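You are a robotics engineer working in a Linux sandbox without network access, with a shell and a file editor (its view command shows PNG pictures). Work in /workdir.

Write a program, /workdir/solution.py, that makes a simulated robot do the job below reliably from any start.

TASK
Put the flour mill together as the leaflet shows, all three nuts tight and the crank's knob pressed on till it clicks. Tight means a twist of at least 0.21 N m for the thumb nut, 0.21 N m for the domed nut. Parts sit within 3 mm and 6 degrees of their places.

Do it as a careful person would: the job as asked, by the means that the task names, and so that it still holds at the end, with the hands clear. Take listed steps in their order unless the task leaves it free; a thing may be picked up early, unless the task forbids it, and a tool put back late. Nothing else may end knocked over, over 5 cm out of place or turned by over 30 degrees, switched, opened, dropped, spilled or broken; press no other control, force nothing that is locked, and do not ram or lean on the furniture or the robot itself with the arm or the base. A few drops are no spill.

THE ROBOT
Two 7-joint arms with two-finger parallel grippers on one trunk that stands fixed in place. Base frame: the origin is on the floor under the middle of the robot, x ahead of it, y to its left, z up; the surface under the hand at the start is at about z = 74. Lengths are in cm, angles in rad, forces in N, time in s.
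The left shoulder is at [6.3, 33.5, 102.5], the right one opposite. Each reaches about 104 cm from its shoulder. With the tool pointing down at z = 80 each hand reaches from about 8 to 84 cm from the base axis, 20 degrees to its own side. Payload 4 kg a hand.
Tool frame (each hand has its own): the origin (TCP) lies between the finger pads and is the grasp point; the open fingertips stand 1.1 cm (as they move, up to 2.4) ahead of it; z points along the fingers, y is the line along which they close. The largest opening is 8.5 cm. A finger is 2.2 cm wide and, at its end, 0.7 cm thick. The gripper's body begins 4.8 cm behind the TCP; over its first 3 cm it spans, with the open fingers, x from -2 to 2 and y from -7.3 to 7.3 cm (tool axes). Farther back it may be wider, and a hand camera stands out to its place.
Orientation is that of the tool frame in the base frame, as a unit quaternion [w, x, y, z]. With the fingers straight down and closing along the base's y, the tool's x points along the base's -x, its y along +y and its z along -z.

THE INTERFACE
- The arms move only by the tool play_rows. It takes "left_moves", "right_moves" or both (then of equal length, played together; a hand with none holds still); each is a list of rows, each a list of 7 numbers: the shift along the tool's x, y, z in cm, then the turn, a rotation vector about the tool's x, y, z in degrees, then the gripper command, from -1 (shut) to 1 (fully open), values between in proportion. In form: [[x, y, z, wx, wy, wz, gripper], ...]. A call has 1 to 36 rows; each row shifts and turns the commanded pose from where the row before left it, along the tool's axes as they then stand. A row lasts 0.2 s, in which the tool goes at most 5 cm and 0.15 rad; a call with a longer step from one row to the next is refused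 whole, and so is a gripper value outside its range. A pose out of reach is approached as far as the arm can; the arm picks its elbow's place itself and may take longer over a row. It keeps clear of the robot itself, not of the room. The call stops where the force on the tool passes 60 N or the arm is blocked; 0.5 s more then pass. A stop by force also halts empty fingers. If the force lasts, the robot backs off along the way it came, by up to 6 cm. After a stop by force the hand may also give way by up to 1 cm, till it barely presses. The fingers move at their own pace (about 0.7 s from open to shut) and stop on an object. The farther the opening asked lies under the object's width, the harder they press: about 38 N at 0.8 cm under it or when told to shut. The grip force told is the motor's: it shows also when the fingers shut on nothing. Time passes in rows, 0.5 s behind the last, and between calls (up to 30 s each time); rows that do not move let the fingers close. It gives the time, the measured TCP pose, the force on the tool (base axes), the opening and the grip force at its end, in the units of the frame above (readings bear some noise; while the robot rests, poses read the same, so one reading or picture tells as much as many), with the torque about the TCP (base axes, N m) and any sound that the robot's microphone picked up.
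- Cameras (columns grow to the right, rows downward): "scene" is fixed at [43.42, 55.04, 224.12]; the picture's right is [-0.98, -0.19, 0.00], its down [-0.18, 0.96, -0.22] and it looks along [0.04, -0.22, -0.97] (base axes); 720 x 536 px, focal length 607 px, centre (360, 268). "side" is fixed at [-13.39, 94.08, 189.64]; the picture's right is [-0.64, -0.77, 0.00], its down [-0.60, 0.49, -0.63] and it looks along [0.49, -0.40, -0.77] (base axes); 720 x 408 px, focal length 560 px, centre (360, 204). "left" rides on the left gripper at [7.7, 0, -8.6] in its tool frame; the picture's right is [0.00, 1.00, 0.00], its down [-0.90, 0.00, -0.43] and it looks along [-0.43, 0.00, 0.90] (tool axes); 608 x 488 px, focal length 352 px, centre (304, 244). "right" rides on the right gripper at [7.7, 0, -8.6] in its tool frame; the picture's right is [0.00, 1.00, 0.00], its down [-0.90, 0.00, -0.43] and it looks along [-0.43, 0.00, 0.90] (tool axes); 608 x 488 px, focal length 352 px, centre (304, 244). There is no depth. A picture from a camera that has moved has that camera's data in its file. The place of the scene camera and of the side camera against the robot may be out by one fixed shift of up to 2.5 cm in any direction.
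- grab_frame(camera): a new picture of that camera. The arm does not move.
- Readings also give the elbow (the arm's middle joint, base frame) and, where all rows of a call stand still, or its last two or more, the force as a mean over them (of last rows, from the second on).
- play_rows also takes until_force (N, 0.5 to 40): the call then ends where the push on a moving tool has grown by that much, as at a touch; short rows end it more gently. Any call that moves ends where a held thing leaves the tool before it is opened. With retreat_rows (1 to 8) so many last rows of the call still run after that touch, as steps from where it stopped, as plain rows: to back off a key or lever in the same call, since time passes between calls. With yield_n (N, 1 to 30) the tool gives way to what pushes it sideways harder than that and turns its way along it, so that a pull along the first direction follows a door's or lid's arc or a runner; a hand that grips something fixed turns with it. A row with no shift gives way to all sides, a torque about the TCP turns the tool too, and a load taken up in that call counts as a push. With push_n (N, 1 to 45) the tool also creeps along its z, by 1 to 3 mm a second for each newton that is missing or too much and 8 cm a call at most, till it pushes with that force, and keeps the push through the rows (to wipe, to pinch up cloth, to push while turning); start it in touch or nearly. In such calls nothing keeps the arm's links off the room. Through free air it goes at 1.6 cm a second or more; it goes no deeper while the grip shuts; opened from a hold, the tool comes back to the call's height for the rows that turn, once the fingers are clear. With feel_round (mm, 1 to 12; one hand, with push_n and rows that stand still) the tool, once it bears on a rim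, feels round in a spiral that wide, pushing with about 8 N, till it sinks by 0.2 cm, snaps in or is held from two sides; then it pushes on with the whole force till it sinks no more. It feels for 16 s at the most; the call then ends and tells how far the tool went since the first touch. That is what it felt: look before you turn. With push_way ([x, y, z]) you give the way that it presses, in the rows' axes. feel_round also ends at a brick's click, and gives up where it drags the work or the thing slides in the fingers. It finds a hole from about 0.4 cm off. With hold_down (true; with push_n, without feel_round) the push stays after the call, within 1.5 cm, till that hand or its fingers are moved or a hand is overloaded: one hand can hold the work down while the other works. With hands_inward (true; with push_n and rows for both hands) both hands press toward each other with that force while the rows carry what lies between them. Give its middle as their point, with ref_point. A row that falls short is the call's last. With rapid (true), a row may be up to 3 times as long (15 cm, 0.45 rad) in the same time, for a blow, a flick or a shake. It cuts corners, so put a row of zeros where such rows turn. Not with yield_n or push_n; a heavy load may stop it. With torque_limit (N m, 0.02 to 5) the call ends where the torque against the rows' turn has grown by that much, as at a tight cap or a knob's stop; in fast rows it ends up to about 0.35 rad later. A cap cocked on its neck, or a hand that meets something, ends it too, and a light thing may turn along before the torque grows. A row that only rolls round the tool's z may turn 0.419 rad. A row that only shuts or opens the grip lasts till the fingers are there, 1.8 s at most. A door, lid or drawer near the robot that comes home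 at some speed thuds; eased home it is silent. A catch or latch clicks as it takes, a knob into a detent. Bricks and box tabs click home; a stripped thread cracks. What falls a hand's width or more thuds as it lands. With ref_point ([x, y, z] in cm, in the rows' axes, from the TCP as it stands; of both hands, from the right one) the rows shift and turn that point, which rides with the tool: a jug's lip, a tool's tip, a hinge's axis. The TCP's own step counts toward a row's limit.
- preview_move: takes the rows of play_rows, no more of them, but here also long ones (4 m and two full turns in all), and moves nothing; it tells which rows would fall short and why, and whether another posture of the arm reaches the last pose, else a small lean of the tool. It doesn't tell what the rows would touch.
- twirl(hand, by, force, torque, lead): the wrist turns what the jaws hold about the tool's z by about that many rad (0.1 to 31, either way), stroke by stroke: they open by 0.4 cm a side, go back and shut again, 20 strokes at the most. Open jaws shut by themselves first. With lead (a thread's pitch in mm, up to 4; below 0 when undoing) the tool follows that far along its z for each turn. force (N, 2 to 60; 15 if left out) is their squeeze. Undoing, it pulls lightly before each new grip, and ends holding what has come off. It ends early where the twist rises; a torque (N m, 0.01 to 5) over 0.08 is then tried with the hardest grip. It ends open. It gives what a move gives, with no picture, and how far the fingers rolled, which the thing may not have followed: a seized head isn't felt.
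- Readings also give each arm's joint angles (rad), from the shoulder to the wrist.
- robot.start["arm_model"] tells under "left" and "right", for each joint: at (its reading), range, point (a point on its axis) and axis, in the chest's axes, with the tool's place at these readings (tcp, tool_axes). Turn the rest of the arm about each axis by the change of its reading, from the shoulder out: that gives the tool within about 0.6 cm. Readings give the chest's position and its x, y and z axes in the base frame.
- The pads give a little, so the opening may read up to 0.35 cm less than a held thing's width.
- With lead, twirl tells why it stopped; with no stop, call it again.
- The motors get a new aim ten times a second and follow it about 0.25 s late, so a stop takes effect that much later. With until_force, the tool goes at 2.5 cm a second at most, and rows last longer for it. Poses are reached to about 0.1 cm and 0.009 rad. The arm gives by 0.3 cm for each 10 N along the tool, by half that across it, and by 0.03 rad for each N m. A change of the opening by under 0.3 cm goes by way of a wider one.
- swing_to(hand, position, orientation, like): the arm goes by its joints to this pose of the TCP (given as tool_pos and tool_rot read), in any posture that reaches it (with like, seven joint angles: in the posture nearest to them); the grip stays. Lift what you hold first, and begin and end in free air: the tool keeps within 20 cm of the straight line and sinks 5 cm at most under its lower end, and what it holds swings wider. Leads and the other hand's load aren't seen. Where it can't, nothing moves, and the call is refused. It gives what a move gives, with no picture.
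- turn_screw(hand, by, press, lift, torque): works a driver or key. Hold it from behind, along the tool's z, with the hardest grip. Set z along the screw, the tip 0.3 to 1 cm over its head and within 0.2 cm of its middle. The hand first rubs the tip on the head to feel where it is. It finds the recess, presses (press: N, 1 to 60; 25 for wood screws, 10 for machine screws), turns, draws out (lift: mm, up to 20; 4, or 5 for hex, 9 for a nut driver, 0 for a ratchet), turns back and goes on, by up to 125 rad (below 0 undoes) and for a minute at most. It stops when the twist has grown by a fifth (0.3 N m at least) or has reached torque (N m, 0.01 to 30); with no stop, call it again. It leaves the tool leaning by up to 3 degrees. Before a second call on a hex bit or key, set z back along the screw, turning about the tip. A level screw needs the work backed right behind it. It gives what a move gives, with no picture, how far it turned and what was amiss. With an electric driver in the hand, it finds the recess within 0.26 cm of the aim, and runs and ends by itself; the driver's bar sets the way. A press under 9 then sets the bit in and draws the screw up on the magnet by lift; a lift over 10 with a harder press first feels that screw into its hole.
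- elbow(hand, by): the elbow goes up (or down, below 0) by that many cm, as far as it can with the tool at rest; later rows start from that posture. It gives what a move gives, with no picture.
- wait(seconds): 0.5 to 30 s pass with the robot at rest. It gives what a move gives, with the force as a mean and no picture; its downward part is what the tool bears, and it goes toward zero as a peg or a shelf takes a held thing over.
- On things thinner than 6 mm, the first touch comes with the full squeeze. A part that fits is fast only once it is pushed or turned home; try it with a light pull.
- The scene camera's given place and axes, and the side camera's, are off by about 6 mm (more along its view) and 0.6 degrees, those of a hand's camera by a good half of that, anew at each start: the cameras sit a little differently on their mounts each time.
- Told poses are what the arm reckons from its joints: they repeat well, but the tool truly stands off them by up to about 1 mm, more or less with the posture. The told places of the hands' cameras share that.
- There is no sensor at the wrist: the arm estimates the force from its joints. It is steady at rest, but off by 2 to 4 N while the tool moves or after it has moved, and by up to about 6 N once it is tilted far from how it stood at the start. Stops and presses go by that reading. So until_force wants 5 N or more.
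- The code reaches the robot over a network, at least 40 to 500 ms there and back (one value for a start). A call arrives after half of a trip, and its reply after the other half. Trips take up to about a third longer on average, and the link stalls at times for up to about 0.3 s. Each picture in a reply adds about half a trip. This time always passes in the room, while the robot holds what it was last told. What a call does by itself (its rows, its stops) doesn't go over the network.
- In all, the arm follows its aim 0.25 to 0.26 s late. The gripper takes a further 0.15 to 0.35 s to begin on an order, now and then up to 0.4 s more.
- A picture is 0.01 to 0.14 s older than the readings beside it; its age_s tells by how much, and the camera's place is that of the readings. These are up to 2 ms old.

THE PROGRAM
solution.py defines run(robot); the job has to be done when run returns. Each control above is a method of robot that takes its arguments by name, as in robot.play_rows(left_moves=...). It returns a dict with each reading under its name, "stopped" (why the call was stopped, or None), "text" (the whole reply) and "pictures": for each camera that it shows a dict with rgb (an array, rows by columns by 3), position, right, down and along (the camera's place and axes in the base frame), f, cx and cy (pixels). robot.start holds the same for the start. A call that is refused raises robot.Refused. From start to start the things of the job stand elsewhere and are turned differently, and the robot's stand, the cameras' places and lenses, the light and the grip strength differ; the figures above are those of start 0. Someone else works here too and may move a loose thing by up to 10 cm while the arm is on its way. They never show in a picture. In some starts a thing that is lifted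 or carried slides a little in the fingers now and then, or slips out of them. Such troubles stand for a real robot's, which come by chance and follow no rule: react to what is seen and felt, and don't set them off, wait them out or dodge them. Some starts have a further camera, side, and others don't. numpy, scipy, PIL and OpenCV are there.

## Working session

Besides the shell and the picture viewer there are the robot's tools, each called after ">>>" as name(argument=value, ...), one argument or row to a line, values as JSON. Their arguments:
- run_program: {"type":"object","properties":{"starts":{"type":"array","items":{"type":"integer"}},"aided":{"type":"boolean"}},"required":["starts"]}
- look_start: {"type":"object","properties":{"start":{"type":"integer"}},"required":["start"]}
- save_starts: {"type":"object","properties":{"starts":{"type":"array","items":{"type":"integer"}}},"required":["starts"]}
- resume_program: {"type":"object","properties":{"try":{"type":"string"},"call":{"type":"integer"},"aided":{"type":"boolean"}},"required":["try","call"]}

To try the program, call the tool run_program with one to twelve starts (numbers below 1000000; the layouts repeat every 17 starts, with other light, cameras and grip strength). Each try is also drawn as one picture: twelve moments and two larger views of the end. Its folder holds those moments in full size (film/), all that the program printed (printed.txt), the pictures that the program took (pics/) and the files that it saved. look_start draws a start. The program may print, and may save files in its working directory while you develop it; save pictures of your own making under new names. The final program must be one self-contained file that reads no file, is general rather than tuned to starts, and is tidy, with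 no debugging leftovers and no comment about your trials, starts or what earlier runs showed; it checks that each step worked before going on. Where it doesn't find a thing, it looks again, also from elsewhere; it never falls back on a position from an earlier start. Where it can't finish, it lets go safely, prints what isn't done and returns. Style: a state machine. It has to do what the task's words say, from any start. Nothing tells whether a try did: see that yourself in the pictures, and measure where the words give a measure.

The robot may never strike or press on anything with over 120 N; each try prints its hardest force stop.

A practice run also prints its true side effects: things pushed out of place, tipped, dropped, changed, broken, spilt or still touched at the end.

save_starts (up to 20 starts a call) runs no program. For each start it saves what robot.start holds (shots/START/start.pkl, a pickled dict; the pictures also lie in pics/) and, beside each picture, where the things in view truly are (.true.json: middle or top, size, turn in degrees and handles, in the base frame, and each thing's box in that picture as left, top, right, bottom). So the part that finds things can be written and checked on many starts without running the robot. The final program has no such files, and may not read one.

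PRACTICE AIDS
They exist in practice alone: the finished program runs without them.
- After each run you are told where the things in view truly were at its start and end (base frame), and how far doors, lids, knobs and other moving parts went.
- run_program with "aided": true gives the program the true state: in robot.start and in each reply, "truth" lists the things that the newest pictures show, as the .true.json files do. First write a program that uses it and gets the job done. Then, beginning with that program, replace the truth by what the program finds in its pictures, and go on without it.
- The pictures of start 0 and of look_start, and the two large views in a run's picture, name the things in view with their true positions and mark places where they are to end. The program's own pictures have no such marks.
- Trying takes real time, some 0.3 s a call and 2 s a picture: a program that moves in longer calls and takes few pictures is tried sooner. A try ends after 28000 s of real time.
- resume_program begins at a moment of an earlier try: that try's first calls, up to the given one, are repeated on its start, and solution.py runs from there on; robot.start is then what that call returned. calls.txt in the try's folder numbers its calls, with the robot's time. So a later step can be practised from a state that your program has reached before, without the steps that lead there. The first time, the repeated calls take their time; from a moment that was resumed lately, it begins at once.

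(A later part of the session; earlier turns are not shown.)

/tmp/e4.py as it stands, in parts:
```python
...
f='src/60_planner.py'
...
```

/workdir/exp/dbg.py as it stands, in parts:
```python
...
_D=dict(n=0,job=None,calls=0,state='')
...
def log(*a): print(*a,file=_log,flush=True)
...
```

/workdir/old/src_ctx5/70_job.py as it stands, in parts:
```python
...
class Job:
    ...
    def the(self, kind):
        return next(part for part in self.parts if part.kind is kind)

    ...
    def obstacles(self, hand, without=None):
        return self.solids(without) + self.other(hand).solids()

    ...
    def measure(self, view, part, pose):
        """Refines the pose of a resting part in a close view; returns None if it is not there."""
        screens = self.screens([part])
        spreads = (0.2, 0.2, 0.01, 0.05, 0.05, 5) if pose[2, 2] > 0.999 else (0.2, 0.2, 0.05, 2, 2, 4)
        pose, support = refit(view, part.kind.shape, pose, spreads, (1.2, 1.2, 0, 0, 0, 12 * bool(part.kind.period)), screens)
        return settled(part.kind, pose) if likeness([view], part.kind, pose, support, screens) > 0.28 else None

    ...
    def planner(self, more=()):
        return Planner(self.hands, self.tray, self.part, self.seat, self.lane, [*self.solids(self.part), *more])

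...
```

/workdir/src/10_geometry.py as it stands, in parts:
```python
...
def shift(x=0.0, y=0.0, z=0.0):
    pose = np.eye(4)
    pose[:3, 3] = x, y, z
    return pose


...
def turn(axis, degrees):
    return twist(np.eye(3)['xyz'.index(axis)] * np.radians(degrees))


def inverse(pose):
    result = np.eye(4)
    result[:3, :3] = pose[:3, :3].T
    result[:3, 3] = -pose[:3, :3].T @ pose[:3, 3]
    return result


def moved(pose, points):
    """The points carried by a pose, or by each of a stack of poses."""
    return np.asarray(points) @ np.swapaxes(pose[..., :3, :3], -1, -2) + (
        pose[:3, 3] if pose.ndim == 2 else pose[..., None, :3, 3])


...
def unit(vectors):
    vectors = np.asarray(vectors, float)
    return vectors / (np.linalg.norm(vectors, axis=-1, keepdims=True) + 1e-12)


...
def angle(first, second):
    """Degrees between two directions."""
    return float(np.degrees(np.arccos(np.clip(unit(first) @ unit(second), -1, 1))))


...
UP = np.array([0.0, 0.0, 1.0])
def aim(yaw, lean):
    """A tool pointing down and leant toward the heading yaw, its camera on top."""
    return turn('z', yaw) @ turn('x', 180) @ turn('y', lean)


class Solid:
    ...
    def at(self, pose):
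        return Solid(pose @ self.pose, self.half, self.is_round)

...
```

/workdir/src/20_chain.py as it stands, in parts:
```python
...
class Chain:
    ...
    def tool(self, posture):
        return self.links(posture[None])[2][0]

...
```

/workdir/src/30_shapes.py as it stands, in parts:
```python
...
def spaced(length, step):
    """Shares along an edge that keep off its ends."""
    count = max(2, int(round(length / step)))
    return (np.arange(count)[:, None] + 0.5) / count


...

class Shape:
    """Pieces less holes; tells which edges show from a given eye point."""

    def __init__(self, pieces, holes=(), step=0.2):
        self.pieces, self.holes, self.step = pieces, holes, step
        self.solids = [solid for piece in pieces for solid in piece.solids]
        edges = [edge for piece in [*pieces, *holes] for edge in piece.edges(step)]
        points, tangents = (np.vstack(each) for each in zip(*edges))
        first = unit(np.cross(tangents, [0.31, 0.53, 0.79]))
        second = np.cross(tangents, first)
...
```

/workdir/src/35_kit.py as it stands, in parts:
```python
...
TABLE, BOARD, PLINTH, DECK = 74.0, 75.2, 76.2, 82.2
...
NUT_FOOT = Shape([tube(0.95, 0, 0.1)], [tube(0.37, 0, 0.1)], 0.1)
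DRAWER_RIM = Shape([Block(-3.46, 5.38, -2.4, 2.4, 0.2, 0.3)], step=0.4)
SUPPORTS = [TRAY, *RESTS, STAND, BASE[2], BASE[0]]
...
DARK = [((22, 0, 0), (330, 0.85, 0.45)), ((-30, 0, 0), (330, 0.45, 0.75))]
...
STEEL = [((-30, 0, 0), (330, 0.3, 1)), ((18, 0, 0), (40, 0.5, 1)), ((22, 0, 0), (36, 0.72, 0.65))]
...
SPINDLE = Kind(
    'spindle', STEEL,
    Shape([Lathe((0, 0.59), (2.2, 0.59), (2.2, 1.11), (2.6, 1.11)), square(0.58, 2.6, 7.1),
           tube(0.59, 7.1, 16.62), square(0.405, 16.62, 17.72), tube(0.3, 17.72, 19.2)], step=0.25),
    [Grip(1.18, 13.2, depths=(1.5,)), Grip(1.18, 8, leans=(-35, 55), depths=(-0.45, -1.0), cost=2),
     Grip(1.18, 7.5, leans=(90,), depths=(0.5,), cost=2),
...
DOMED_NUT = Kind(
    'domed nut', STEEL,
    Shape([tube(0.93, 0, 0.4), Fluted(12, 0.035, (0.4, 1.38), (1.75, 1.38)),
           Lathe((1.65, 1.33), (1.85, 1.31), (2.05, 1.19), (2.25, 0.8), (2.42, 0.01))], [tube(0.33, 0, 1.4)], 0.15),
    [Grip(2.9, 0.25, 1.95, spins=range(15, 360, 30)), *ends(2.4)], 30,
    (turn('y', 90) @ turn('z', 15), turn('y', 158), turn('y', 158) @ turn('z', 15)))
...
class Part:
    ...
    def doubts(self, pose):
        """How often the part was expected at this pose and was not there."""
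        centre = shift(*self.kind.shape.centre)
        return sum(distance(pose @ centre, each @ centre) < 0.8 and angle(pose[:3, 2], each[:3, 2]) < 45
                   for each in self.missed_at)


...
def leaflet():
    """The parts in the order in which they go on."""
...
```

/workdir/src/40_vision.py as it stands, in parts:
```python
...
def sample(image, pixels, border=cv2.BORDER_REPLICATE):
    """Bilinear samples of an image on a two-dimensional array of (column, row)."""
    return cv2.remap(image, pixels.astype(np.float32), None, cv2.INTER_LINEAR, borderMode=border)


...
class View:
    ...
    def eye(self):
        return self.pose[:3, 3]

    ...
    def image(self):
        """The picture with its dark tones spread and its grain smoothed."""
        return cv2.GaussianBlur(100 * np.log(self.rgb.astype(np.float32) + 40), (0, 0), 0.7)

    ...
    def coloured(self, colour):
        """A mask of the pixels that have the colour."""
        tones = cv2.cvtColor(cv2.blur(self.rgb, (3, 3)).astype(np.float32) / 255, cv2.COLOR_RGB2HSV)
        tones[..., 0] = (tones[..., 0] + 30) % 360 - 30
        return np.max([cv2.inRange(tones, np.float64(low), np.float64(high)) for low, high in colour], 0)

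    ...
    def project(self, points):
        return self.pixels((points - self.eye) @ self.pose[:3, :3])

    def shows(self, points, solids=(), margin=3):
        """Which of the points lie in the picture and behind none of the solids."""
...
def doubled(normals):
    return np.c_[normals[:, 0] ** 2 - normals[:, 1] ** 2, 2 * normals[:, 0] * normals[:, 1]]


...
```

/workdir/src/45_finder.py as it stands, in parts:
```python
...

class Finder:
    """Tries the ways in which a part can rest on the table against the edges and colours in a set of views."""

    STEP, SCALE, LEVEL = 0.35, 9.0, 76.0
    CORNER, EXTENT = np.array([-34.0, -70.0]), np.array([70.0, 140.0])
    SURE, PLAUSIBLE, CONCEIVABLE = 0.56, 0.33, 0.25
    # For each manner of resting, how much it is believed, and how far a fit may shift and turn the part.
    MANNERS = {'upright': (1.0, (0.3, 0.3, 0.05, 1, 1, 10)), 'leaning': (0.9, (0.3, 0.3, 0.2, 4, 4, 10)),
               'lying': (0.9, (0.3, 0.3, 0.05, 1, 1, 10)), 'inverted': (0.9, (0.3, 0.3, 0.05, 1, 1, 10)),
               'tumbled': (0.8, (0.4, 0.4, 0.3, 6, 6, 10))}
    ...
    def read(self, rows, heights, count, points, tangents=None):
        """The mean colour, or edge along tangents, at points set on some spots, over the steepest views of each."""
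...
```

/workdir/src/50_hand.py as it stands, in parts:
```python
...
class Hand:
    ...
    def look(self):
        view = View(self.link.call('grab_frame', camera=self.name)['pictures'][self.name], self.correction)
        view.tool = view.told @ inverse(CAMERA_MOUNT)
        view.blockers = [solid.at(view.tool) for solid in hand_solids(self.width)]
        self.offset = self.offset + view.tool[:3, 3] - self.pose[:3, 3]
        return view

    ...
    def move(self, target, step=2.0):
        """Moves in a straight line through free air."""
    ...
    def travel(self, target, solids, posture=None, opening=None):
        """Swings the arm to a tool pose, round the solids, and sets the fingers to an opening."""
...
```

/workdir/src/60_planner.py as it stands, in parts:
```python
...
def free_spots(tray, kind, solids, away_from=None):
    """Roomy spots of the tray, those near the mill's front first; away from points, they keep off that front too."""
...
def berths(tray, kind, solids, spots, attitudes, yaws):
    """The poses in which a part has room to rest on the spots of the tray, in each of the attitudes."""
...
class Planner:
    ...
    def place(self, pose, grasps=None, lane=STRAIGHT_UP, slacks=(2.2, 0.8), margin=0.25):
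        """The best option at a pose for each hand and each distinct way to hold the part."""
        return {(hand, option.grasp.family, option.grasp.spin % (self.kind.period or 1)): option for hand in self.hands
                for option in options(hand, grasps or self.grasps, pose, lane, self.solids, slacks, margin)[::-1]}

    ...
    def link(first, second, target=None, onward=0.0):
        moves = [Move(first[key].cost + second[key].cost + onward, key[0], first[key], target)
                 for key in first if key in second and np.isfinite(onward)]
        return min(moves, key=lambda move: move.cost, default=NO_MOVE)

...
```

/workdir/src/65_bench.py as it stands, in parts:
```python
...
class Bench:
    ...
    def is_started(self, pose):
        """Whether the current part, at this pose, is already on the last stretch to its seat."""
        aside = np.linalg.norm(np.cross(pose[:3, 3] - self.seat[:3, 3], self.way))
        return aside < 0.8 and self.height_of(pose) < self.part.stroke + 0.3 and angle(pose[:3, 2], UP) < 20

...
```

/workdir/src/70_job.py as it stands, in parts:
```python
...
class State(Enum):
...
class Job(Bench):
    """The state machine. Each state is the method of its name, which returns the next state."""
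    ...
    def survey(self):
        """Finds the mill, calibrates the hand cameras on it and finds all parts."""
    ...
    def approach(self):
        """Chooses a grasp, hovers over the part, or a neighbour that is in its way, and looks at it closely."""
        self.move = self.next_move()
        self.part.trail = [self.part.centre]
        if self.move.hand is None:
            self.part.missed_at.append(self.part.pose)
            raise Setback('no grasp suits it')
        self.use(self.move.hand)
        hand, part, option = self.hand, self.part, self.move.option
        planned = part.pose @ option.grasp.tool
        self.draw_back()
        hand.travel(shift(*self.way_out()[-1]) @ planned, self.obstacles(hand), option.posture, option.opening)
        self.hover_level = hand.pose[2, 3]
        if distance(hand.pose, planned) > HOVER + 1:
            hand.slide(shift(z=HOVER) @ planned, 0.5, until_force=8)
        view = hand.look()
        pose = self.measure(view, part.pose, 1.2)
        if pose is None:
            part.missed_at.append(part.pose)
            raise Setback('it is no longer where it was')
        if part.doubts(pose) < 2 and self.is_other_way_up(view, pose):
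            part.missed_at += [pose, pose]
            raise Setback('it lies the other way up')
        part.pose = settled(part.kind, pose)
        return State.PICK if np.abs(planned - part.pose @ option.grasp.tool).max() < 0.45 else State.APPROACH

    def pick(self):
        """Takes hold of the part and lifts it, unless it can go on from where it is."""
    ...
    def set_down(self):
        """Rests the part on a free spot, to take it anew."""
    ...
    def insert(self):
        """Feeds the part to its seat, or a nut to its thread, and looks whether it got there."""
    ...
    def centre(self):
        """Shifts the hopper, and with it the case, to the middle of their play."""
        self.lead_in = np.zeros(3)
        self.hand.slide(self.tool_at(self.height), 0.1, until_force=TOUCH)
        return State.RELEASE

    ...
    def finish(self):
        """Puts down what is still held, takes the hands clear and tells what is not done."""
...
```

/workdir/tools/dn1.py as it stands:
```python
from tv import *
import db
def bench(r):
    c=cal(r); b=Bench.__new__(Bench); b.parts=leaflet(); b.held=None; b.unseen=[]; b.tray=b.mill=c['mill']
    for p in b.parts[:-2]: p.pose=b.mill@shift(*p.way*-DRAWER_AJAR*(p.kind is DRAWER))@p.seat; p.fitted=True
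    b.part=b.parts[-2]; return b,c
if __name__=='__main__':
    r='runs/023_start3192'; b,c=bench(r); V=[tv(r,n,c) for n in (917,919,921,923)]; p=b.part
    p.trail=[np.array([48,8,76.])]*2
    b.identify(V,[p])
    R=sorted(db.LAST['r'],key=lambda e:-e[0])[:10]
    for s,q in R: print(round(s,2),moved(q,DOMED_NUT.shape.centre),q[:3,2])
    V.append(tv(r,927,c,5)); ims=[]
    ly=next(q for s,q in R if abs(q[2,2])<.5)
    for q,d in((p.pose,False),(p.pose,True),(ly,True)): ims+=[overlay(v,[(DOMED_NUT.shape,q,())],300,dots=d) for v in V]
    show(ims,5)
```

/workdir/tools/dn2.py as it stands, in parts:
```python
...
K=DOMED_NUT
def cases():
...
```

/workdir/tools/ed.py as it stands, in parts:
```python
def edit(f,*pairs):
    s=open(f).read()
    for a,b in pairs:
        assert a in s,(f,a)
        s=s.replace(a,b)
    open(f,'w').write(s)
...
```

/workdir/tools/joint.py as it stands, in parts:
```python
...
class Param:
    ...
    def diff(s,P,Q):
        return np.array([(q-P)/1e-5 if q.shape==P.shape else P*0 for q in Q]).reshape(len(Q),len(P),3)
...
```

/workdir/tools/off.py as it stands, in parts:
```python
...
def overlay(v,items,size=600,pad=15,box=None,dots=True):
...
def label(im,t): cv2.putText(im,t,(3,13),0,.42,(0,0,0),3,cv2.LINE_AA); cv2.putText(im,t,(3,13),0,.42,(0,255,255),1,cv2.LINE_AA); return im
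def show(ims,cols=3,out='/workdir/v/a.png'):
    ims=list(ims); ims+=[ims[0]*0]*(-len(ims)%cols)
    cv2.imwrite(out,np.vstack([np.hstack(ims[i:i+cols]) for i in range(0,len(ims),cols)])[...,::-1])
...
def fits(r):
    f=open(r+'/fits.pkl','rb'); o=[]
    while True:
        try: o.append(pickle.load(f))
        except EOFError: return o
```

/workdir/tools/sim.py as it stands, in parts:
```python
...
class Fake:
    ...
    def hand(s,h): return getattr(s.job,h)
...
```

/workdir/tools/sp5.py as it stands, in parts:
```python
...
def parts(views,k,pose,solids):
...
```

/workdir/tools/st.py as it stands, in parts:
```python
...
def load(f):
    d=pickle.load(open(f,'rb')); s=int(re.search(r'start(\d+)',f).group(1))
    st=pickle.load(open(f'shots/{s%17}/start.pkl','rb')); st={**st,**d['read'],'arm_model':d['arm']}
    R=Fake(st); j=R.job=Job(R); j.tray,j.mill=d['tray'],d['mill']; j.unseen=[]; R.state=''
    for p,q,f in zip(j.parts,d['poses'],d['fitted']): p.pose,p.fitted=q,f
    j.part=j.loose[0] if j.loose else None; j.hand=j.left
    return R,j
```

```bash
cd /workdir && export OMP_NUM_THREADS=1 OPENBLAS_NUM_THREADS=1 && cat > tools/dn3.py <<'EOF'
from dn2 import *
def skin(*profile):
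    points, normals = [], []
    for low, high in zip(np.array(profile), np.array(profile[1:])):
        rise, spread = unit(high - low)
        for height, radius in low + spaced(np.linalg.norm(high - low), 0.13) * (high - low):
            for spin in (turn('z', yaw) for yaw in 360 * spaced(2 * np.pi * radius, 0.13)[:, 0]):
                points.append(moved(spin, [radius, 0, height])); normals.append(moved(spin, [rise, 0, -spread]))
    return np.array(points), np.array(normals)
P,N=skin((0,0),(0,.93),(.4,.93),(.4,1.38),(1.6,1.38),(1.85,1.33),(2.05,1.19),(2.27,.8),(2.38,.4),(2.42,0))
HOLEP=np.hypot(*P[:,:2].T)+P[:,2]<.36; WALL=np.abs(N[:,2])<.1
SH=np.mgrid[-.6:.61:.1,-.6:.61:.1,0:1].reshape(3,-1).T
def terms(V,masks,pose,S):
    pts=moved(pose,P); nr=N@pose[:3,:3].T; blob=np.zeros(len(SH)); st=np.zeros(len(SH)); wa=1e-9
    for v,m in zip(V,masks):
        ray=unit(v.eye-moved(pose,K.shape.centre)); f=nr@ray
        lit=(f>0)&((2*f*nr[:,2]>ray[2])|HOLEP)
        px=v.project(pts[lit]+SH[:,None]); w=f[lit]*.13**2
        blob+=(sample(m,px)/127.5-1)@w
        wl=WALL[lit]
        if wl.any():
            al=unit(np.diff(v.project(moved(pose,[[0,0,1],[0,0,1.1]])),axis=0))
            st+=-(sample(v.grain,px[:,wl])@doubled(al)[0])@w[wl]; wa+=w[wl].sum()
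    return blob/len(V),st/len(V),wa/len(V)
def judge(name,V,pose,S,lam=1.5):
    t0=time.time(); c=moved(pose,K.shape.centre); low=moved(pose,K.shape.points)[:,2].min(); R=[]
    V=sorted([v for v in V if v.shows(moved(pose,K.shape.core),S,10).mean()>.9],key=lambda v:angle(v.eye-c,UP))[:4]
    if not V: print(name,'no views'); return
    M=[v.coloured(STEEL+DARK) for v in V]
    for A in [np.eye(4)]+[turn('z',y)@K.lying[0] for y in range(0,360,10)]:
        q=A@shift(*-K.shape.centre); q=shift(*c[:2],low-moved(q,K.shape.points)[:,2].min())@q
        b,s,w=terms(V,M,q,S); i=(b+lam*s).argmax(); R.append((b[i]+lam*s[i],b[i],s[i]/w,shift(*SH[i])@q))
    i=1+int(np.argmax([r[0] for r in R[1:]])); o=R[1+(i+17)%36]; l=R[i]
    print(f'{name:16s} t{angle(pose[:3,2],UP):3.0f} n{len(V)} up {R[0][0]:5.2f} | lying {l[0]:5.2f} blob {l[1]:5.2f} streak {l[2]:5.2f} | opp {o[0]:5.2f} dir {angle(l[3][:3,2],pose[:3,2]):.0f} {time.time()-t0:.1f}s',flush=True)
    return V,l
def more():
    for r in sorted(glob.glob('runs/01[57]_*')+glob.glob('runs/021_*')):
        d=pickle.load(open(sorted(glob.glob(r+'/s0*.pkl'))[0],'rb'))
        if 's' in sys.argv and d['poses'][-2] is not None:
            S=[s.at(q) for p,q in list(zip(leaflet(),d['poses'])) if q is not None and p.kind is not K for s in p.kind.shape.solids]
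            yield r[14:]+'s',[v for v in map(lv,sorted(glob.glob(r+'/v*.pkl'))[:20]) if 'survey' in v.d['tag']],d['poses'][-2],S
        if 'c' in sys.argv:
            for n,p in {f[0]:f[5] for f in fits(r)[::-1] if f[1]=='approach' and f[3]=='DOMED_NUT'}.items(): yield f'{r[14:]}c{n}',[lv(f'{r}/v{n:03d}.pkl')],p,[]
def own():
    C=cases(); r='runs/023_start3192'; c=cal(r)
    yield from [x for x in C if x[0] not in('70','3398/772')]
    yield '3192/927',[tv(r,927,c,5)],C[0][2],[]
    v=tv(r,973,c,5); yield '3192/973',[v],shift(*v.tool[:2,3],BOARD),[]
if __name__=='__main__':
  ims=[]
  for name,V,pose,S in itertools.chain(own(),more()):
    r=judge(name,V,pose,S)
    if r and r[1][2]>.25: ims+=[label(overlay(v,[(K.shape,r[1][3],())],190,pad=6),f'{name} {r[1][2]:.2f}') for v in r[0][::3]]
  show(ims[:48],8)
EOF
time python tools/dn3.py s c
```

```text
3192/917         t  0 n4 up  2.65 | lying  3.95 blob  2.61 streak  0.33 | opp  3.81 dir 90 0.6s
3398/748         t  0 n3 up  3.42 | lying  3.60 blob  2.97 streak  0.15 | opp  3.31 dir 90 0.4s
3604/749         t149 n4 up  3.13 | lying  4.25 blob  3.11 streak  0.28 | opp  4.09 dir 89 0.6s
3707/805         t  0 n4 up  3.64 | lying  4.02 blob  3.41 streak  0.17 | opp  3.06 dir 90 0.6s
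17               t  0 n4 up  2.46 | lying  4.11 blob  2.41 streak  0.41 | opp  4.04 dir 90 0.5s
43               t  0 n4 up  3.28 | lying  3.49 blob  2.91 streak  0.14 | opp  3.27 dir 90 0.6s
56               t  5 n3 up  3.14 | lying  3.74 blob  3.25 streak  0.14 | opp  2.60 dir 91 0.4s
3192/927         t  0 n1 up  3.42 | lying  4.70 blob  2.81 streak  0.49 | opp  3.83 dir 90 0.1s
3192/973         t  0 n1 up  2.57 | lying  4.01 blob  2.23 streak  0.46 | opp  3.41 dir 90 0.1s
101s             t  0 n4 up  3.50 | lying  3.89 blob  3.31 streak  0.15 | opp  3.57 dir 90 0.4s
101c110          t  0 n1 up  3.06 | lying  3.61 blob  3.07 streak  0.14 | opp  2.94 dir 90 0.1s
136s             t  0 n4 up  3.75 | lying  3.96 blob  3.38 streak  0.15 | opp  3.68 dir 90 0.5s
136c137          t  0 n1 up  3.19 | lying  3.52 blob  2.83 streak  0.17 | opp  3.32 dir 90 0.1s
136c134          t  0 n1 up  3.83 | lying  4.00 blob  3.48 streak  0.12 | opp  3.60 dir 90 0.1s
205s             t  0 n4 up  3.52 | lying  3.65 blob  3.32 streak  0.08 | opp  3.40 dir 90 0.5s
308s             t  0 n4 up  2.26 | lying  2.85 blob  2.20 streak  0.16 | opp  2.79 dir 90 0.5s
308c150          t  0 n1 up  3.23 | lying  3.90 blob  2.98 streak  0.23 | opp  3.48 dir 90 0.1s
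411s             t  0 n3 up  3.40 | lying  3.63 blob  3.31 streak  0.08 | opp  3.21 dir 90 0.4s
411c120          t  0 n1 up  2.84 | lying  3.23 blob  2.47 streak  0.18 | opp  3.22 dir 90 0.1s
411c117          t  0 n1 up  3.51 | lying  3.60 blob  3.21 streak  0.09 | opp  3.22 dir 90 0.1s
411c112          t  0 n1 up  3.56 | lying  3.89 blob  3.36 streak  0.12 | opp  3.38 dir 90 0.1s
49s              t  0 n4 up  3.33 | lying  3.61 blob  3.07 streak  0.13 | opp  3.32 dir 90 0.5s
49c119           t  0 n1 up  3.60 | lying  3.50 blob  3.11 streak  0.10 | opp  3.35 dir 90 0.1s
514s             t  0 n4 up  3.22 | lying  3.19 blob  3.02 streak  0.04 | opp  3.01 dir 90 0.4s
514c110          t  0 n1 up  2.74 | lying  3.26 blob  2.88 streak  0.09 | opp  2.98 dir 90 0.1s
617s             t  0 n4 up  3.41 | lying  3.20 blob  3.07 streak  0.03 | opp  3.14 dir 90 0.5s
617c116          t  0 n1 up  2.25 | lying  3.31 blob  2.71 streak  0.15 | opp  2.68 dir 90 0.1s
617c113          t  0 n1 up  3.35 | lying  3.64 blob  3.13 streak  0.13 | opp  3.44 dir 90 0.1s
720s             t150 n4 up  2.54 | lying  3.65 blob  2.52 streak  0.27 | opp  3.52 dir 95 0.5s
720c181          t  0 n1 up  3.26 | lying  3.70 blob  3.16 streak  0.14 | opp  3.44 dir 90 0.1s
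720c178          t 90 n1 up  2.14 | lying  3.47 blob  2.35 streak  0.44 | opp  2.72 dir 8 0.1s
720c177          t 90 n1 up  2.26 | lying  3.40 blob  2.25 streak  0.45 | opp  2.75 dir 0 0.1s
720c174          t150 n1 up  3.97 | lying  4.00 blob  3.66 streak  0.08 | opp  3.85 dir 88 0.1s
823s             t  0 n4 up  2.78 | lying  2.68 blob  2.53 streak  0.04 | opp  2.17 dir 90 0.5s
1029s            t  0 n4 up  3.48 | lying  3.66 blob  3.31 streak  0.08 | opp  3.48 dir 90 0.5s
1132s            t148 n4 up  2.90 | lying  3.87 blob  2.83 streak  0.25 | opp  3.78 dir 89 0.5s
1132c120         t  0 n1 up  3.23 | lying  3.49 blob  2.70 streak  0.19 | opp  3.28 dir 90 0.1s
1132c117         t 90 n1 up  2.19 | lying  3.46 blob  2.36 streak  0.41 | opp  3.16 dir 1 0.1s
1132c114         t148 n1 up  3.95 | lying  4.02 blob  3.50 streak  0.12 | opp  3.94 dir 85 0.1s
1235s            t  0 n4 up  0.62 | lying  1.47 blob  0.91 streak  0.13 | opp  1.41 dir 90 0.5s
1235c119         t  0 n1 up  3.27 | lying  3.64 blob  3.24 streak  0.10 | opp  2.94 dir 90 0.1s
1338s            t  0 n4 up  2.22 | lying  2.81 blob  2.22 streak  0.14 | opp  2.58 dir 90 0.5s
1338c108         t  0 n1 up  3.00 | lying  3.20 blob  3.05 streak  0.04 | opp  3.05 dir 90 0.1s
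1338c105         t  0 n1 up  3.54 | lying  3.95 blob  3.24 streak  0.17 | opp  3.51 dir 90 0.1s
1441s            t  0 n3 up  2.30 | lying  2.97 blob  2.16 streak  0.21 | opp  2.60 dir 90 0.4s
1441c122         t  0 n1 up  3.49 | lying  3.78 blob  3.03 streak  0.18 | opp  3.54 dir 90 0.1s
1441c119         t  0 n1 up  3.45 | lying  3.79 blob  3.17 streak  0.15 | opp  3.71 dir 90 0.1s
1544s            t  5 n4 up  3.54 | lying  3.68 blob  3.23 streak  0.11 | opp  3.45 dir 95 0.5s
1544c130         t  0 n1 up  3.64 | lying  4.11 blob  3.19 streak  0.22 | opp  3.48 dir 90 0.1s
1647s            t  0 n4 up  2.92 | lying  3.14 blob  2.76 streak  0.09 | opp  3.11 dir 90 0.5s
1647c131         t  0 n1 up  3.47 | lying  3.37 blob  3.01 streak  0.09 | opp  3.16 dir 90 0.1s
1750s            t  0 n4 up  3.48 | lying  3.45 blob  3.34 streak  0.03 | opp  2.94 dir 90 0.5s
1750c131         t  0 n1 up  3.08 | lying  3.53 blob  3.19 streak  0.08 | opp  3.17 dir 90 0.1s
1853s            t  0 n4 up  3.07 | lying  3.27 blob  2.84 streak  0.11 | opp  3.00 dir 90 0.6s
1853c135         t  0 n1 up  3.37 | lying  3.25 blob  2.51 streak  0.20 | opp  2.99 dir 90 0.1s
1853c132         t  0 n1 up  3.81 | lying  4.03 blob  3.53 streak  0.12 | opp  3.64 dir 90 0.1s
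926s             t  0 n4 up  2.92 | lying  2.77 blob  2.51 streak  0.07 | opp  2.46 dir 90 0.5s
926c119          t  0 n1 up  3.16 | lying  3.43 blob  3.00 streak  0.11 | opp  2.49 dir 90 0.1s
1956s            t  0 n4 up  3.50 | lying  3.70 blob  3.22 streak  0.12 | opp  3.55 dir 90 0.5s
1956c115         t  0 n1 up  3.43 | lying  3.64 blob  3.39 streak  0.07 | opp  2.81 dir 90 0.1s
2059s            t  0 n4 up  3.65 | lying  3.97 blob  3.31 streak  0.16 | opp  3.84 dir 90 0.4s
2059c143         t  0 n1 up  3.21 | lying  3.85 blob  3.05 streak  0.19 | opp  3.65 dir 90 0.1s
2059c138         t  0 n1 up  3.30 | lying  3.74 blob  2.97 streak  0.19 | opp  3.32 dir 90 0.1s
2162s            t  0 n3 up  3.27 | lying  3.97 blob  3.33 streak  0.17 | opp  3.53 dir 90 0.3s
2162c163         t  0 n1 up  3.34 | lying  3.61 blob  2.66 streak  0.23 | opp  3.31 dir 90 0.1s
2162c160         t  8 n1 up  3.64 | lying  3.90 blob  3.40 streak  0.12 | opp  3.62 dir 84 0.1s
2265s            t  0 n4 up  3.02 | lying  3.10 blob  2.83 streak  0.07 | opp  3.04 dir 90 0.4s
2265c114         t  0 n1 up  3.89 | lying  4.16 blob  3.33 streak  0.20 | opp  3.83 dir 90 0.1s
2368s            t  0 n4 up  3.17 | lying  3.35 blob  2.97 streak  0.09 | opp  2.95 dir 90 0.4s
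2368c110         t  0 n1 up  3.46 | lying  4.00 blob  3.22 streak  0.20 | opp  3.51 dir 90 0.1s
2368c107         t  0 n1 up  3.43 | lying  3.74 blob  3.17 streak  0.14 | opp  3.59 dir 90 0.1s
2471s            t 30 n4 up  3.54 | lying  4.32 blob  3.13 streak  0.30 | opp  4.21 dir 95 0.4s
2471c120         t  0 n1 up  3.38 | lying  3.83 blob  3.32 streak  0.13 | opp  3.61 dir 90 0.1s
2471c117         t 90 n1 up  2.31 | lying  3.47 blob  2.50 streak  0.34 | opp  2.86 dir 12 0.1s
2471c116         t 90 n1 up  2.20 | lying  3.37 blob  2.57 streak  0.29 | opp  2.58 dir 11 0.1s
2471c112         t157 n1 up  4.00 | lying  4.28 blob  3.59 streak  0.16 | opp  3.97 dir 89 0.1s
2471c107         t 30 n1 up  3.93 | lying  4.06 blob  3.61 streak  0.11 | opp  3.41 dir 68 0.1s
2574s            t  0 n4 up  3.57 | lying  3.32 blob  3.22 streak  0.02 | opp  2.88 dir 90 0.4s
2677s            t  0 n4 up  2.83 | lying  3.16 blob  2.96 streak  0.05 | opp  2.73 dir 90 0.4s
2677c120         t  0 n1 up  3.36 | lying  3.65 blob  3.36 streak  0.07 | opp  3.47 dir 90 0.1s
2780s            t  0 n4 up  2.66 | lying  3.02 blob  2.71 streak  0.08 | opp  2.88 dir 90 0.5s
2780c118         t  0 n1 up  3.03 | lying  3.86 blob  3.09 streak  0.20 | opp  3.05 dir 90 0.1s
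2883s            t 31 n4 up  3.27 | lying  4.12 blob  3.09 streak  0.25 | opp  4.02 dir 96 0.5s
2883c142         t  0 n1 up  3.74 | lying  3.89 blob  2.79 streak  0.27 | opp  3.52 dir 90 0.1s
2883c139         t 90 n1 up  1.91 | lying  2.82 blob  2.12 streak  0.26 | opp  1.57 dir 10 0.1s
2883c136         t157 n1 up  4.00 | lying  3.97 blob  3.49 streak  0.11 | opp  3.67 dir 77 0.1s
2883c131         t 30 n1 up  3.96 | lying  3.90 blob  3.58 streak  0.07 | opp  3.82 dir 100 0.1s
real	0m29.439s
user	0m28.309s
sys	0m0.859s
```

View /workdir/v/a.png

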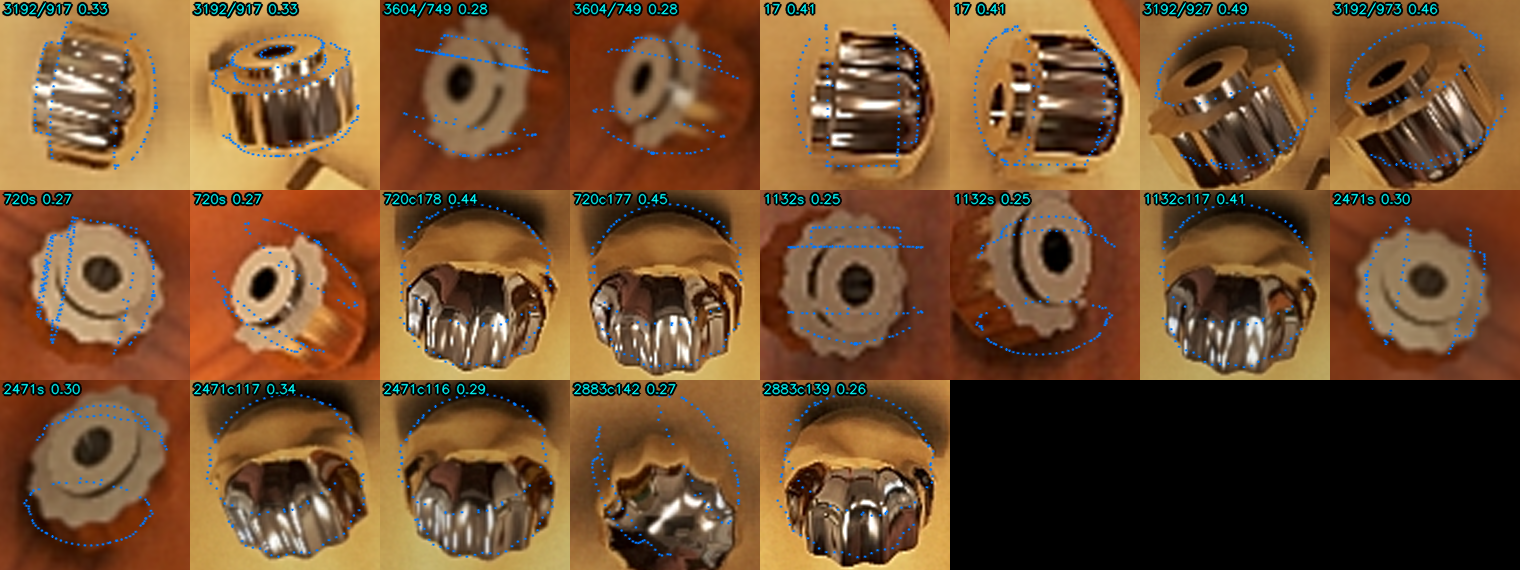

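```bash
cd /workdir && export OMP_NUM_THREADS=1 OPENBLAS_NUM_THREADS=1 && cat > tools/dn4.py <<'EOF'
from dn3 import *
LAM=float(os.environ.get('LAM',1.5)); HW=float(os.environ.get('HW',3)); FR=float(os.environ.get('FR',.2))
RING=np.array([moved(turn('z',y),[2.4,0,0]) for y in range(0,360,10)])
def mask(v,pose):
    tone=v.image[...,2]-v.image[...,0]
    bg=np.median(sample(tone,v.project(moved(pose,K.shape.centre)+RING)[None]))
    ref=bg*(1-FR)
    return np.clip((tone-ref)/6,-1,1)
def terms(V,masks,pose,S):
    pts=moved(pose,P); nr=N@pose[:3,:3].T; blob=np.zeros(len(SH)); st=np.zeros(len(SH)); wa=1e-9
    for v,m in zip(V,masks):
        ray=unit(v.eye-moved(pose,K.shape.centre)); f=nr@ray
        lit=(f>0)&((2*f*nr[:,2]>ray[2])|HOLEP)
        px=v.project(pts[lit]+SH[:,None]); w=(f*(1+(HW-1)*HOLEP*(abs(pose[2,2])<.5)))[lit]*.13**2
        blob+=sample(m,px)@w
        wl=WALL[lit]
        if wl.any():
            al=unit(np.diff(v.project(moved(pose,[[0,0,1],[0,0,1.1]])),axis=0))
            st+=-(sample(v.grain,px[:,wl])@doubled(al)[0])@w[wl]; wa+=w[wl].sum()
    return blob/len(V),st/len(V),wa/len(V)
def judge(name,V,pose,S,lam=LAM):
    t0=time.time(); c=moved(pose,K.shape.centre); low=moved(pose,K.shape.points)[:,2].min(); R=[]
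    V=sorted([v for v in V if v.shows(moved(pose,K.shape.core),S,10).mean()>.9],key=lambda v:angle(v.eye-c,UP))[:4]
    if not V or c[2]>90: return
    M=[mask(v,pose) for v in V]
    for A in [np.eye(4)]+[turn('z',y)@K.lying[0] for y in range(0,360,10)]+[turn('z',y)@K.lying[1] for y in range(0,360,30)]+[turn('x',180)]:
        q=A@shift(*-K.shape.centre); q=shift(*c[:2],low-moved(q,K.shape.points)[:,2].min())@q
        b,s,w=terms(V,M,q,S); i=(b+lam*s).argmax(); R.append((b[i]+lam*s[i],b[i],s[i]/w,shift(*SH[i])@q))
    i=1+int(np.argmax([r[0] for r in R[1:37]])); o=R[1+(i+17)%36]; l=R[i]; inv=max(r[0] for r in R[37:])
    t=angle(pose[:3,2],UP); cls='L' if name[:4]=='3192' or name in('17','56') or 80<t<100 else 'I' if t>20 else 'U'
    return cls,name,R[0][0],l[0]-R[0][0],inv-R[0][0],l[0]-o[0],V,l,M
if __name__=='__main__':
  ims=[]; out=[r for x in itertools.chain(own(),more()) if (r:=judge(*x))]
  for cls in 'LIU':
    Q=sorted([r for r in out if r[0]==cls],key=lambda r:-r[3]); print(cls,len(Q))
    for r in Q[:12 if cls!='U' else 6]:
        print(f'  {r[1]:12s} up {r[2]:5.2f} lying {r[3]:+.2f} inv {r[4]:+.2f} dirmargin {r[5]:.2f} streak {r[7][2]:.2f}')
        if cls!='I':
            v=r[6][0]; w=copy.copy(v); w.rgb=np.dstack([(r[8][0]*127+127).astype(np.uint8)]*3)
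            ims+=[label(overlay(x,[(K.shape,r[7][3],())],150,pad=6),f'{cls} {r[1]}') for x in(v,w)]
    if cls=='U': print('  max inv',sorted((round(r[4],2),r[1]) for r in Q)[-4:],'min up',sorted((round(r[2],2),r[1]) for r in Q)[:4])
  show(ims[:40],10)
EOF
time python tools/dn4.py s c
```

```text
L 11
  3192/927     up  0.89 lying +2.55 inv +0.09 dirmargin 0.21 streak 0.42
  3192/973     up  1.65 lying +2.47 inv +0.27 dirmargin 0.13 streak 0.38
  17           up  2.03 lying +1.98 inv -0.42 dirmargin 0.05 streak 0.41
  3192/917     up  0.32 lying +1.77 inv -0.12 dirmargin 0.05 streak 0.30
  720c178      up  2.20 lying +1.41 inv +0.13 dirmargin 1.96 streak 0.46
  720c177      up  2.15 lying +1.26 inv +0.22 dirmargin 2.11 streak 0.42
  1132c117     up  2.48 lying +1.24 inv +0.13 dirmargin 1.97 streak 0.41
  2471c117     up  2.53 lying +1.05 inv -0.03 dirmargin 2.00 streak 0.26
  2883c139     up  2.26 lying +1.03 inv -0.04 dirmargin 2.17 streak 0.26
  2471c116     up  2.53 lying +0.91 inv +0.12 dirmargin 1.89 streak 0.27
  56           up  3.48 lying +0.51 inv +0.31 dirmargin 1.56 streak 0.18
I 11
  3604/749     up  3.45 lying +1.16 inv +0.55 dirmargin 0.29 streak 0.29
  720s         up  3.05 lying +1.02 inv +0.39 dirmargin 0.02 streak 0.28
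  1132s        up  2.95 lying +0.97 inv +0.38 dirmargin 0.16 streak 0.23
  2471s        up  3.71 lying +0.91 inv +0.61 dirmargin 0.11 streak 0.30
  2883s        up  3.42 lying +0.90 inv +0.40 dirmargin 0.15 streak 0.25
  2471c112     up  4.00 lying +0.29 inv +1.24 dirmargin 0.23 streak 0.16
  2471c107     up  3.93 lying +0.13 inv +1.55 dirmargin 0.33 streak 0.11
  1132c114     up  3.95 lying +0.10 inv +1.44 dirmargin 0.16 streak 0.09
  720c174      up  3.97 lying +0.07 inv +1.45 dirmargin 0.28 streak 0.09
  2883c136     up  4.02 lying +0.07 inv +1.11 dirmargin 0.34 streak 0.13
  2883c131     up  3.96 lying +0.03 inv +1.42 dirmargin 0.30 streak 0.11
U 65
  617c116      up  1.49 lying +1.39 inv +0.10 dirmargin 0.91 streak 0.15
  2368c110     up  2.09 lying +1.39 inv +0.20 dirmargin 1.18 streak 0.17
  720c181      up  2.24 lying +1.34 inv +0.11 dirmargin 1.36 streak 0.17
  411c120      up  1.58 lying +1.34 inv +0.36 dirmargin 0.23 streak 0.20
  2162c163     up  1.76 lying +1.29 inv +0.35 dirmargin 0.26 streak 0.20
  308c150      up  2.54 lying +1.25 inv +0.13 dirmargin 0.74 streak 0.19
  max inv [(np.float64(0.49), '2162s'), (np.float64(0.53), '411c117'), (np.float64(0.58), '1441c119'), (np.float64(0.77), '2162c160')] min up [(np.float64(0.75), '514s'), (np.float64(0.98), '2780s'), (np.float64(1.15), '205s'), (np.float64(1.49), '617c116')]
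real	0m30.797s
user	0m28.219s
sys	0m2.539s
```

View /workdir/v/a.png

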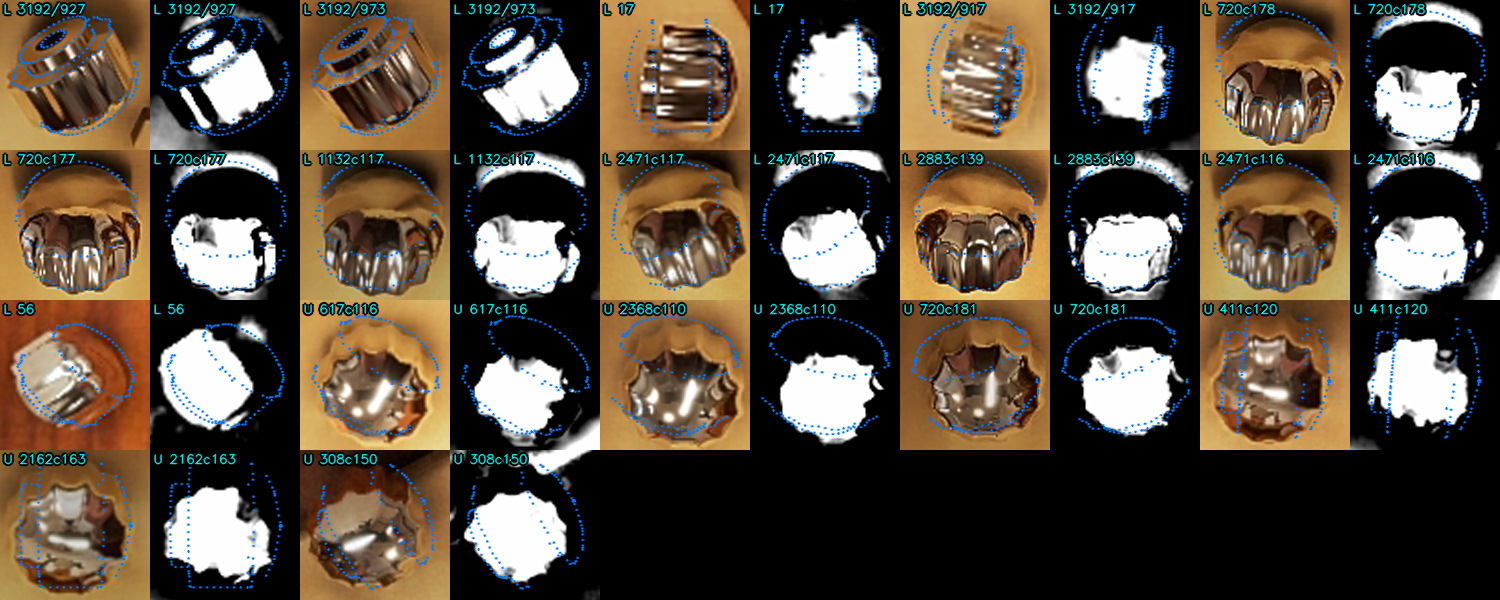

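```bash
cd /workdir && export OMP_NUM_THREADS=1 OPENBLAS_NUM_THREADS=1 && python - <<'EOF'
exec(open('tools/ed.py').read())
edit('src/30_shapes.py',
('''class Shape:
''', '''def circle(radius, count):
    angles = 2 * np.pi * spaced(count, 1)
    return radius * np.c_[np.cos(angles), np.sin(angles), 0 * angles]


def skin(*profile, step=0.13):
    """Points on a turned surface of (height, radius) pairs, and its normals, as long as the areas they stand for."""
    points, normals = [], []
    for low, high in zip(np.array(profile), profile[1:]):
        rise, flare = unit(high - low)
        for height, radius in low + spaced(np.linalg.norm(high - low), step) * (high - low):
            out = circle(1, 2 * np.pi * radius / step)
            points.append(radius * out + height * UP)
            normals.append(step ** 2 * (rise * out - flare * UP))
    return np.vstack(points), np.vstack(normals)


class Shape:
'''))
edit('src/35_kit.py',
('''DRAWER_RIM =''', '''CHROME = skin((0, 0.33), (0, 0.93), (0.4, 0.93), (0.4, 1.38), (1.6, 1.38), (1.85, 1.33), (2.05, 1.19), (2.27, 0.8),
              (2.38, 0.4), (2.42, 0))
DRAWER_RIM ='''))
edit('src/45_finder.py',
('''class Finder:
''', '''def gleam(view, pose):
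    """How well a close view bears out the domed nut near a pose, and the pose that does best.

    Its chrome stands out only where it mirrors the room. There its flutes draw streaks; its thread is a dark spot.
    """
    def seen(image, spots):
        return sample(image, view.project(moved(pose, spots) + shifts[:, None]))

    shifts = np.mgrid[-0.7:0.71:0.1, -0.7:0.71:0.1, 0:1].reshape(3, -1).T
    points, normals = CHROME
    ray = unit(moved(inverse(pose), view.eye) - DOMED_NUT.shape.centre)
    mirrored = 2 * (unit(normals) @ ray)[:, None] * unit(normals) - ray
    lit = (normals @ ray > 0) & (mirrored @ pose[2, :3] > 0)
    along = doubled(unit(np.diff(view.project(moved(pose, [UP, 1.1 * UP])), axis=0)))[0]
    patch = seen(view.coloured(STEEL + DARK), points[lit]) / 127.5 - 1
    streaks = seen(view.grain, points[lit]) @ -along * (normals[lit, 2] == 0)
    scores = (patch + 2.2 * streaks) @ (normals[lit] @ ray)
    if ray[2] < -0.25:
        thread, foot = (seen(view.image, circle(radius, 16))[..., 0] for radius in (0.15, 0.62))
        scores += np.clip((np.percentile(foot, 15, axis=1) - thread.mean(1)) / 70, 0, 2)
    return scores.max(), shift(*shifts[scores.argmax()]) @ pose


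def lay_of_dome(view, pose, doubts):
    """Whether the domed nut, whose outline tells little, stands or lies on its side, and which way round."""
    def rested(attitude):
        turned = attitude @ shift(*-shape.centre)
        lift = moved(pose, shape.points)[:, 2].min() - moved(turned, shape.points)[:, 2].min()
        return shift(*moved(pose, shape.centre)[:2], lift) @ turned

    shape = DOMED_NUT.shape
    upright = gleam(view, rested(np.eye(4)))
    lying = max((gleam(view, rested(turn('z', yaw) @ DOMED_NUT.lying[0])) for yaw in range(0, 360, 10)),
                key=lambda each: each[0])
    lead = 1.45 - 0.4 * doubts if pose[2, 2] > 0.5 else 0.8
    best = lying[1] if lying[0] > upright[0] + lead else upright[1]
    return best if angle(best[:3, 2], pose[:3, 2]) > 45 else pose


class Finder:
'''))
edit('src/70_job.py',
('''        view = hand.look()
        pose = self.measure(view, part.pose, 1.2)
''', '''        view = hand.look()
        if part.kind is DOMED_NUT and part.pose[2, 2] > -0.5 and not self.is_started(part.pose):
            believed, part.pose = part.pose, lay_of_dome(view, part.pose, part.doubts(part.pose))
            if part.pose is not believed:
                return State.APPROACH
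        pose = self.measure(view, part.pose, 1.2)
'''))
EOF
sed -n 70,100p exp/dbg.py; ls exp; cat > exp/lay.py <<'EOF'


# ======== practice harness: lays the domed nut on its side and lets the program right it
_ld=lay_of_dome
def lay_of_dome(view,pose,doubts):
    r=_ld(view,pose,doubts); log(f'    lay {angle(pose[:3,2],UP):.0f} -> {angle(r[:3,2],UP):.0f} axis {r[:3,2]}'); print('lay',view.n,round(angle(pose[:3,2],UP)),'->',round(angle(r[:3,2],UP)),r[:3,2].round(1)); return r
def run(robot):
    j=Job(robot); _D['job']=j; j.survey(); nut=j.the(DOMED_NUT); j.parts.remove(nut); j.parts.insert(0,nut); j.the(SPINDLE).fitted=True
    rng=np.random.default_rng(int(abs(j.mill[0,3])*1e4)); data=[]
    def right():
        st=State.CHOOSE; j.setbacks=0
        for _ in range(30):
            try: st=getattr(j,st.name.lower())()
            except Setback as e: print('setback',st.name,e); j.setbacks+=1; st=State.RECOVER
            if st is State.PICK and j.move.target is None: return True
            if j.setbacks>2: return False
    for k in range(2):
        if not right(): break
        pl=j.planner(); moves=[]
        spots=list(free_spots(j.tray,DOMED_NUT,pl.solids))[:2] if k==0 else [np.array([x,y,0]) for x in(14,17) for y in(-24,-16,-32)]
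        for spot in spots:
            for pose in berths(j.tray,DOMED_NUT,pl.solids,[spot],DOMED_NUT.lying[:1],range(0,360,30)):
                pose=shift(z=(TABLE-BOARD)*k)@pose; m=pl.link(pl.start,pl.place(pose),pose)
                if m.hand: moves.append(m)
            if moves: break
        if not moves: print('no way to lay it'); break
        m=min(moves,key=lambda m:m.cost+rng.uniform(0,8)); j.next_move=lambda:m
        while j.approach() is not State.PICK: pass
        j.pick()
        while j.set_down() is State.SET_DOWN: pass
        del j.next_move; true=nut.pose; print('laid',true[:3,2].round(1))
        nut.pose=shift(*nut.centre[:2],[BOARD,TABLE][k]); h=j.hand
        for yaw in range(-135,181,45):
            try: h.travel(shift(*nut.pose[:3,3]+8.6*UP)@aim(yaw,0),j.obstacles(h),None,5.1)
            except Setback: continue
            data.append((h.look().n,true,nut.pose)); pickle.dump(data,open('lay.pkl','wb'))
    print('righted',right())
    j.finish()
EOF
tools/build.sh exp/lay.py; grep -n "def travel" -A32 src/50_hand.py; python - <<'EOF'
import sys; sys.path.insert(0,'tools')
from dn3 import *
for name,V,pose,S in own():
    t=time.time(); print(name,[off.lay_of_dome(v,pose,0)[:3,2].round(1).tolist() for v in V[:4]] if (off:=sys.modules['off']) else 0,round(time.time()-t,1))
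EOF
```

```text
        if name in('survey','search'):
            for p in self.parts:
                if not p.fitted and (name=='survey' or p is self.part or p.pose is None): log('    found',p.kind.name,None if p.pose is None else (_m(p.centre),round(angle(p.pose[:3,2],UP))))
        if name in('survey','search','check','set_down'):
            pickle.dump(dict(mill=self.mill,tray=self.tray,corr=[h.correction for h in self.hands],poses=[p.pose for p in self.parts],fitted=[p.fitted for p in self.parts],read={k:v for k,v in self.link.readings.items() if k!='pictures'},arm=self.link.robot.start['arm_model']),open(f"s{_D['calls']:04d}.pkl",'wb'))
        return r
    setattr(Job,name,g)
for _s in State:
    if _s is not State.END: _wrap(_s.name.lower())
base.py
dbg.py
drop.py
drop2.py
e1.py
e2.py
e3.py
e4.py
e9.py
present.py
tq.py
tw.py
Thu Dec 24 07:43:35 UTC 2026
285:    def travel(self, target, solids, posture=None, opening=None):
286-        """Swings the arm to a tool pose, round the solids, and sets the fingers to an opening."""
287-        if opening is not None and opening < self.opening:
288-            self.grip(opening)
289-        if posture is None:
290-            (cost,), (posture,) = self.reach(target[None, None], solids)
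291-            if np.isinf(cost):
292-                raise Setback(f'the {self.name} arm does not reach')
293-        for _ in range(4):
294-            stops = self.route(self.chain.polished(posture, target), solids)
295-            if stops is None:
296-                self.slide(shift(z=4) @ self.pose, 0.5, until_force=8)
297-            elif all(self.swing(stop) for stop in stops[:-1]):
298-                break
299-        else:
300-            raise Setback(f'the {self.name} arm has no clear way')
301-        if stops:
302-            self.swing(stops[-1], target)
303-        if opening is not None and opening > self.opening:
304-            self.grip(opening)
3192/917 [[0.8, -0.6, 0.0], [-0.8, 0.6, 0.0], [-0.8, 0.6, 0.0], [-0.8, 0.6, 0.0]] 1.6
3398/748 [[0.0, 0.0, 1.0], [0.0, 0.0, 1.0], [0.0, 0.0, 1.0], [0.0, 0.0, 1.0]] 1.5
3604/749 [[-0.5, 0.9, 0.0], [-0.2, 1.0, 0.0], [0.2, -1.0, 0.0], [0.3, 0.9, 0.0]] 1.6
3707/805 [[0.0, 0.0, 1.0], [0.0, 0.0, 1.0], [0.0, 0.0, 1.0], [0.0, 0.0, 1.0]] 1.8
17 [[0.9, -0.5, 0.0], [-0.8, 0.6, 0.0], [-0.9, 0.5, 0.0], [-0.9, 0.5, 0.0]] 1.5
43 [[0.0, 0.0, 1.0], [0.0, 0.0, 1.0], [0.0, 0.0, 1.0], [0.0, 0.0, 1.0]] 1.7
56 [[-0.8, -0.6, 0.0], [0.1, -0.1, 1.0], [0.1, -0.1, 1.0], [-1.0, 0.0, 0.0]] 1.8
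3192/927 [[-0.8, 0.6, 0.0]] 0.4
3192/973 [[-1.0, 0.2, 0.0]] 0.4
```

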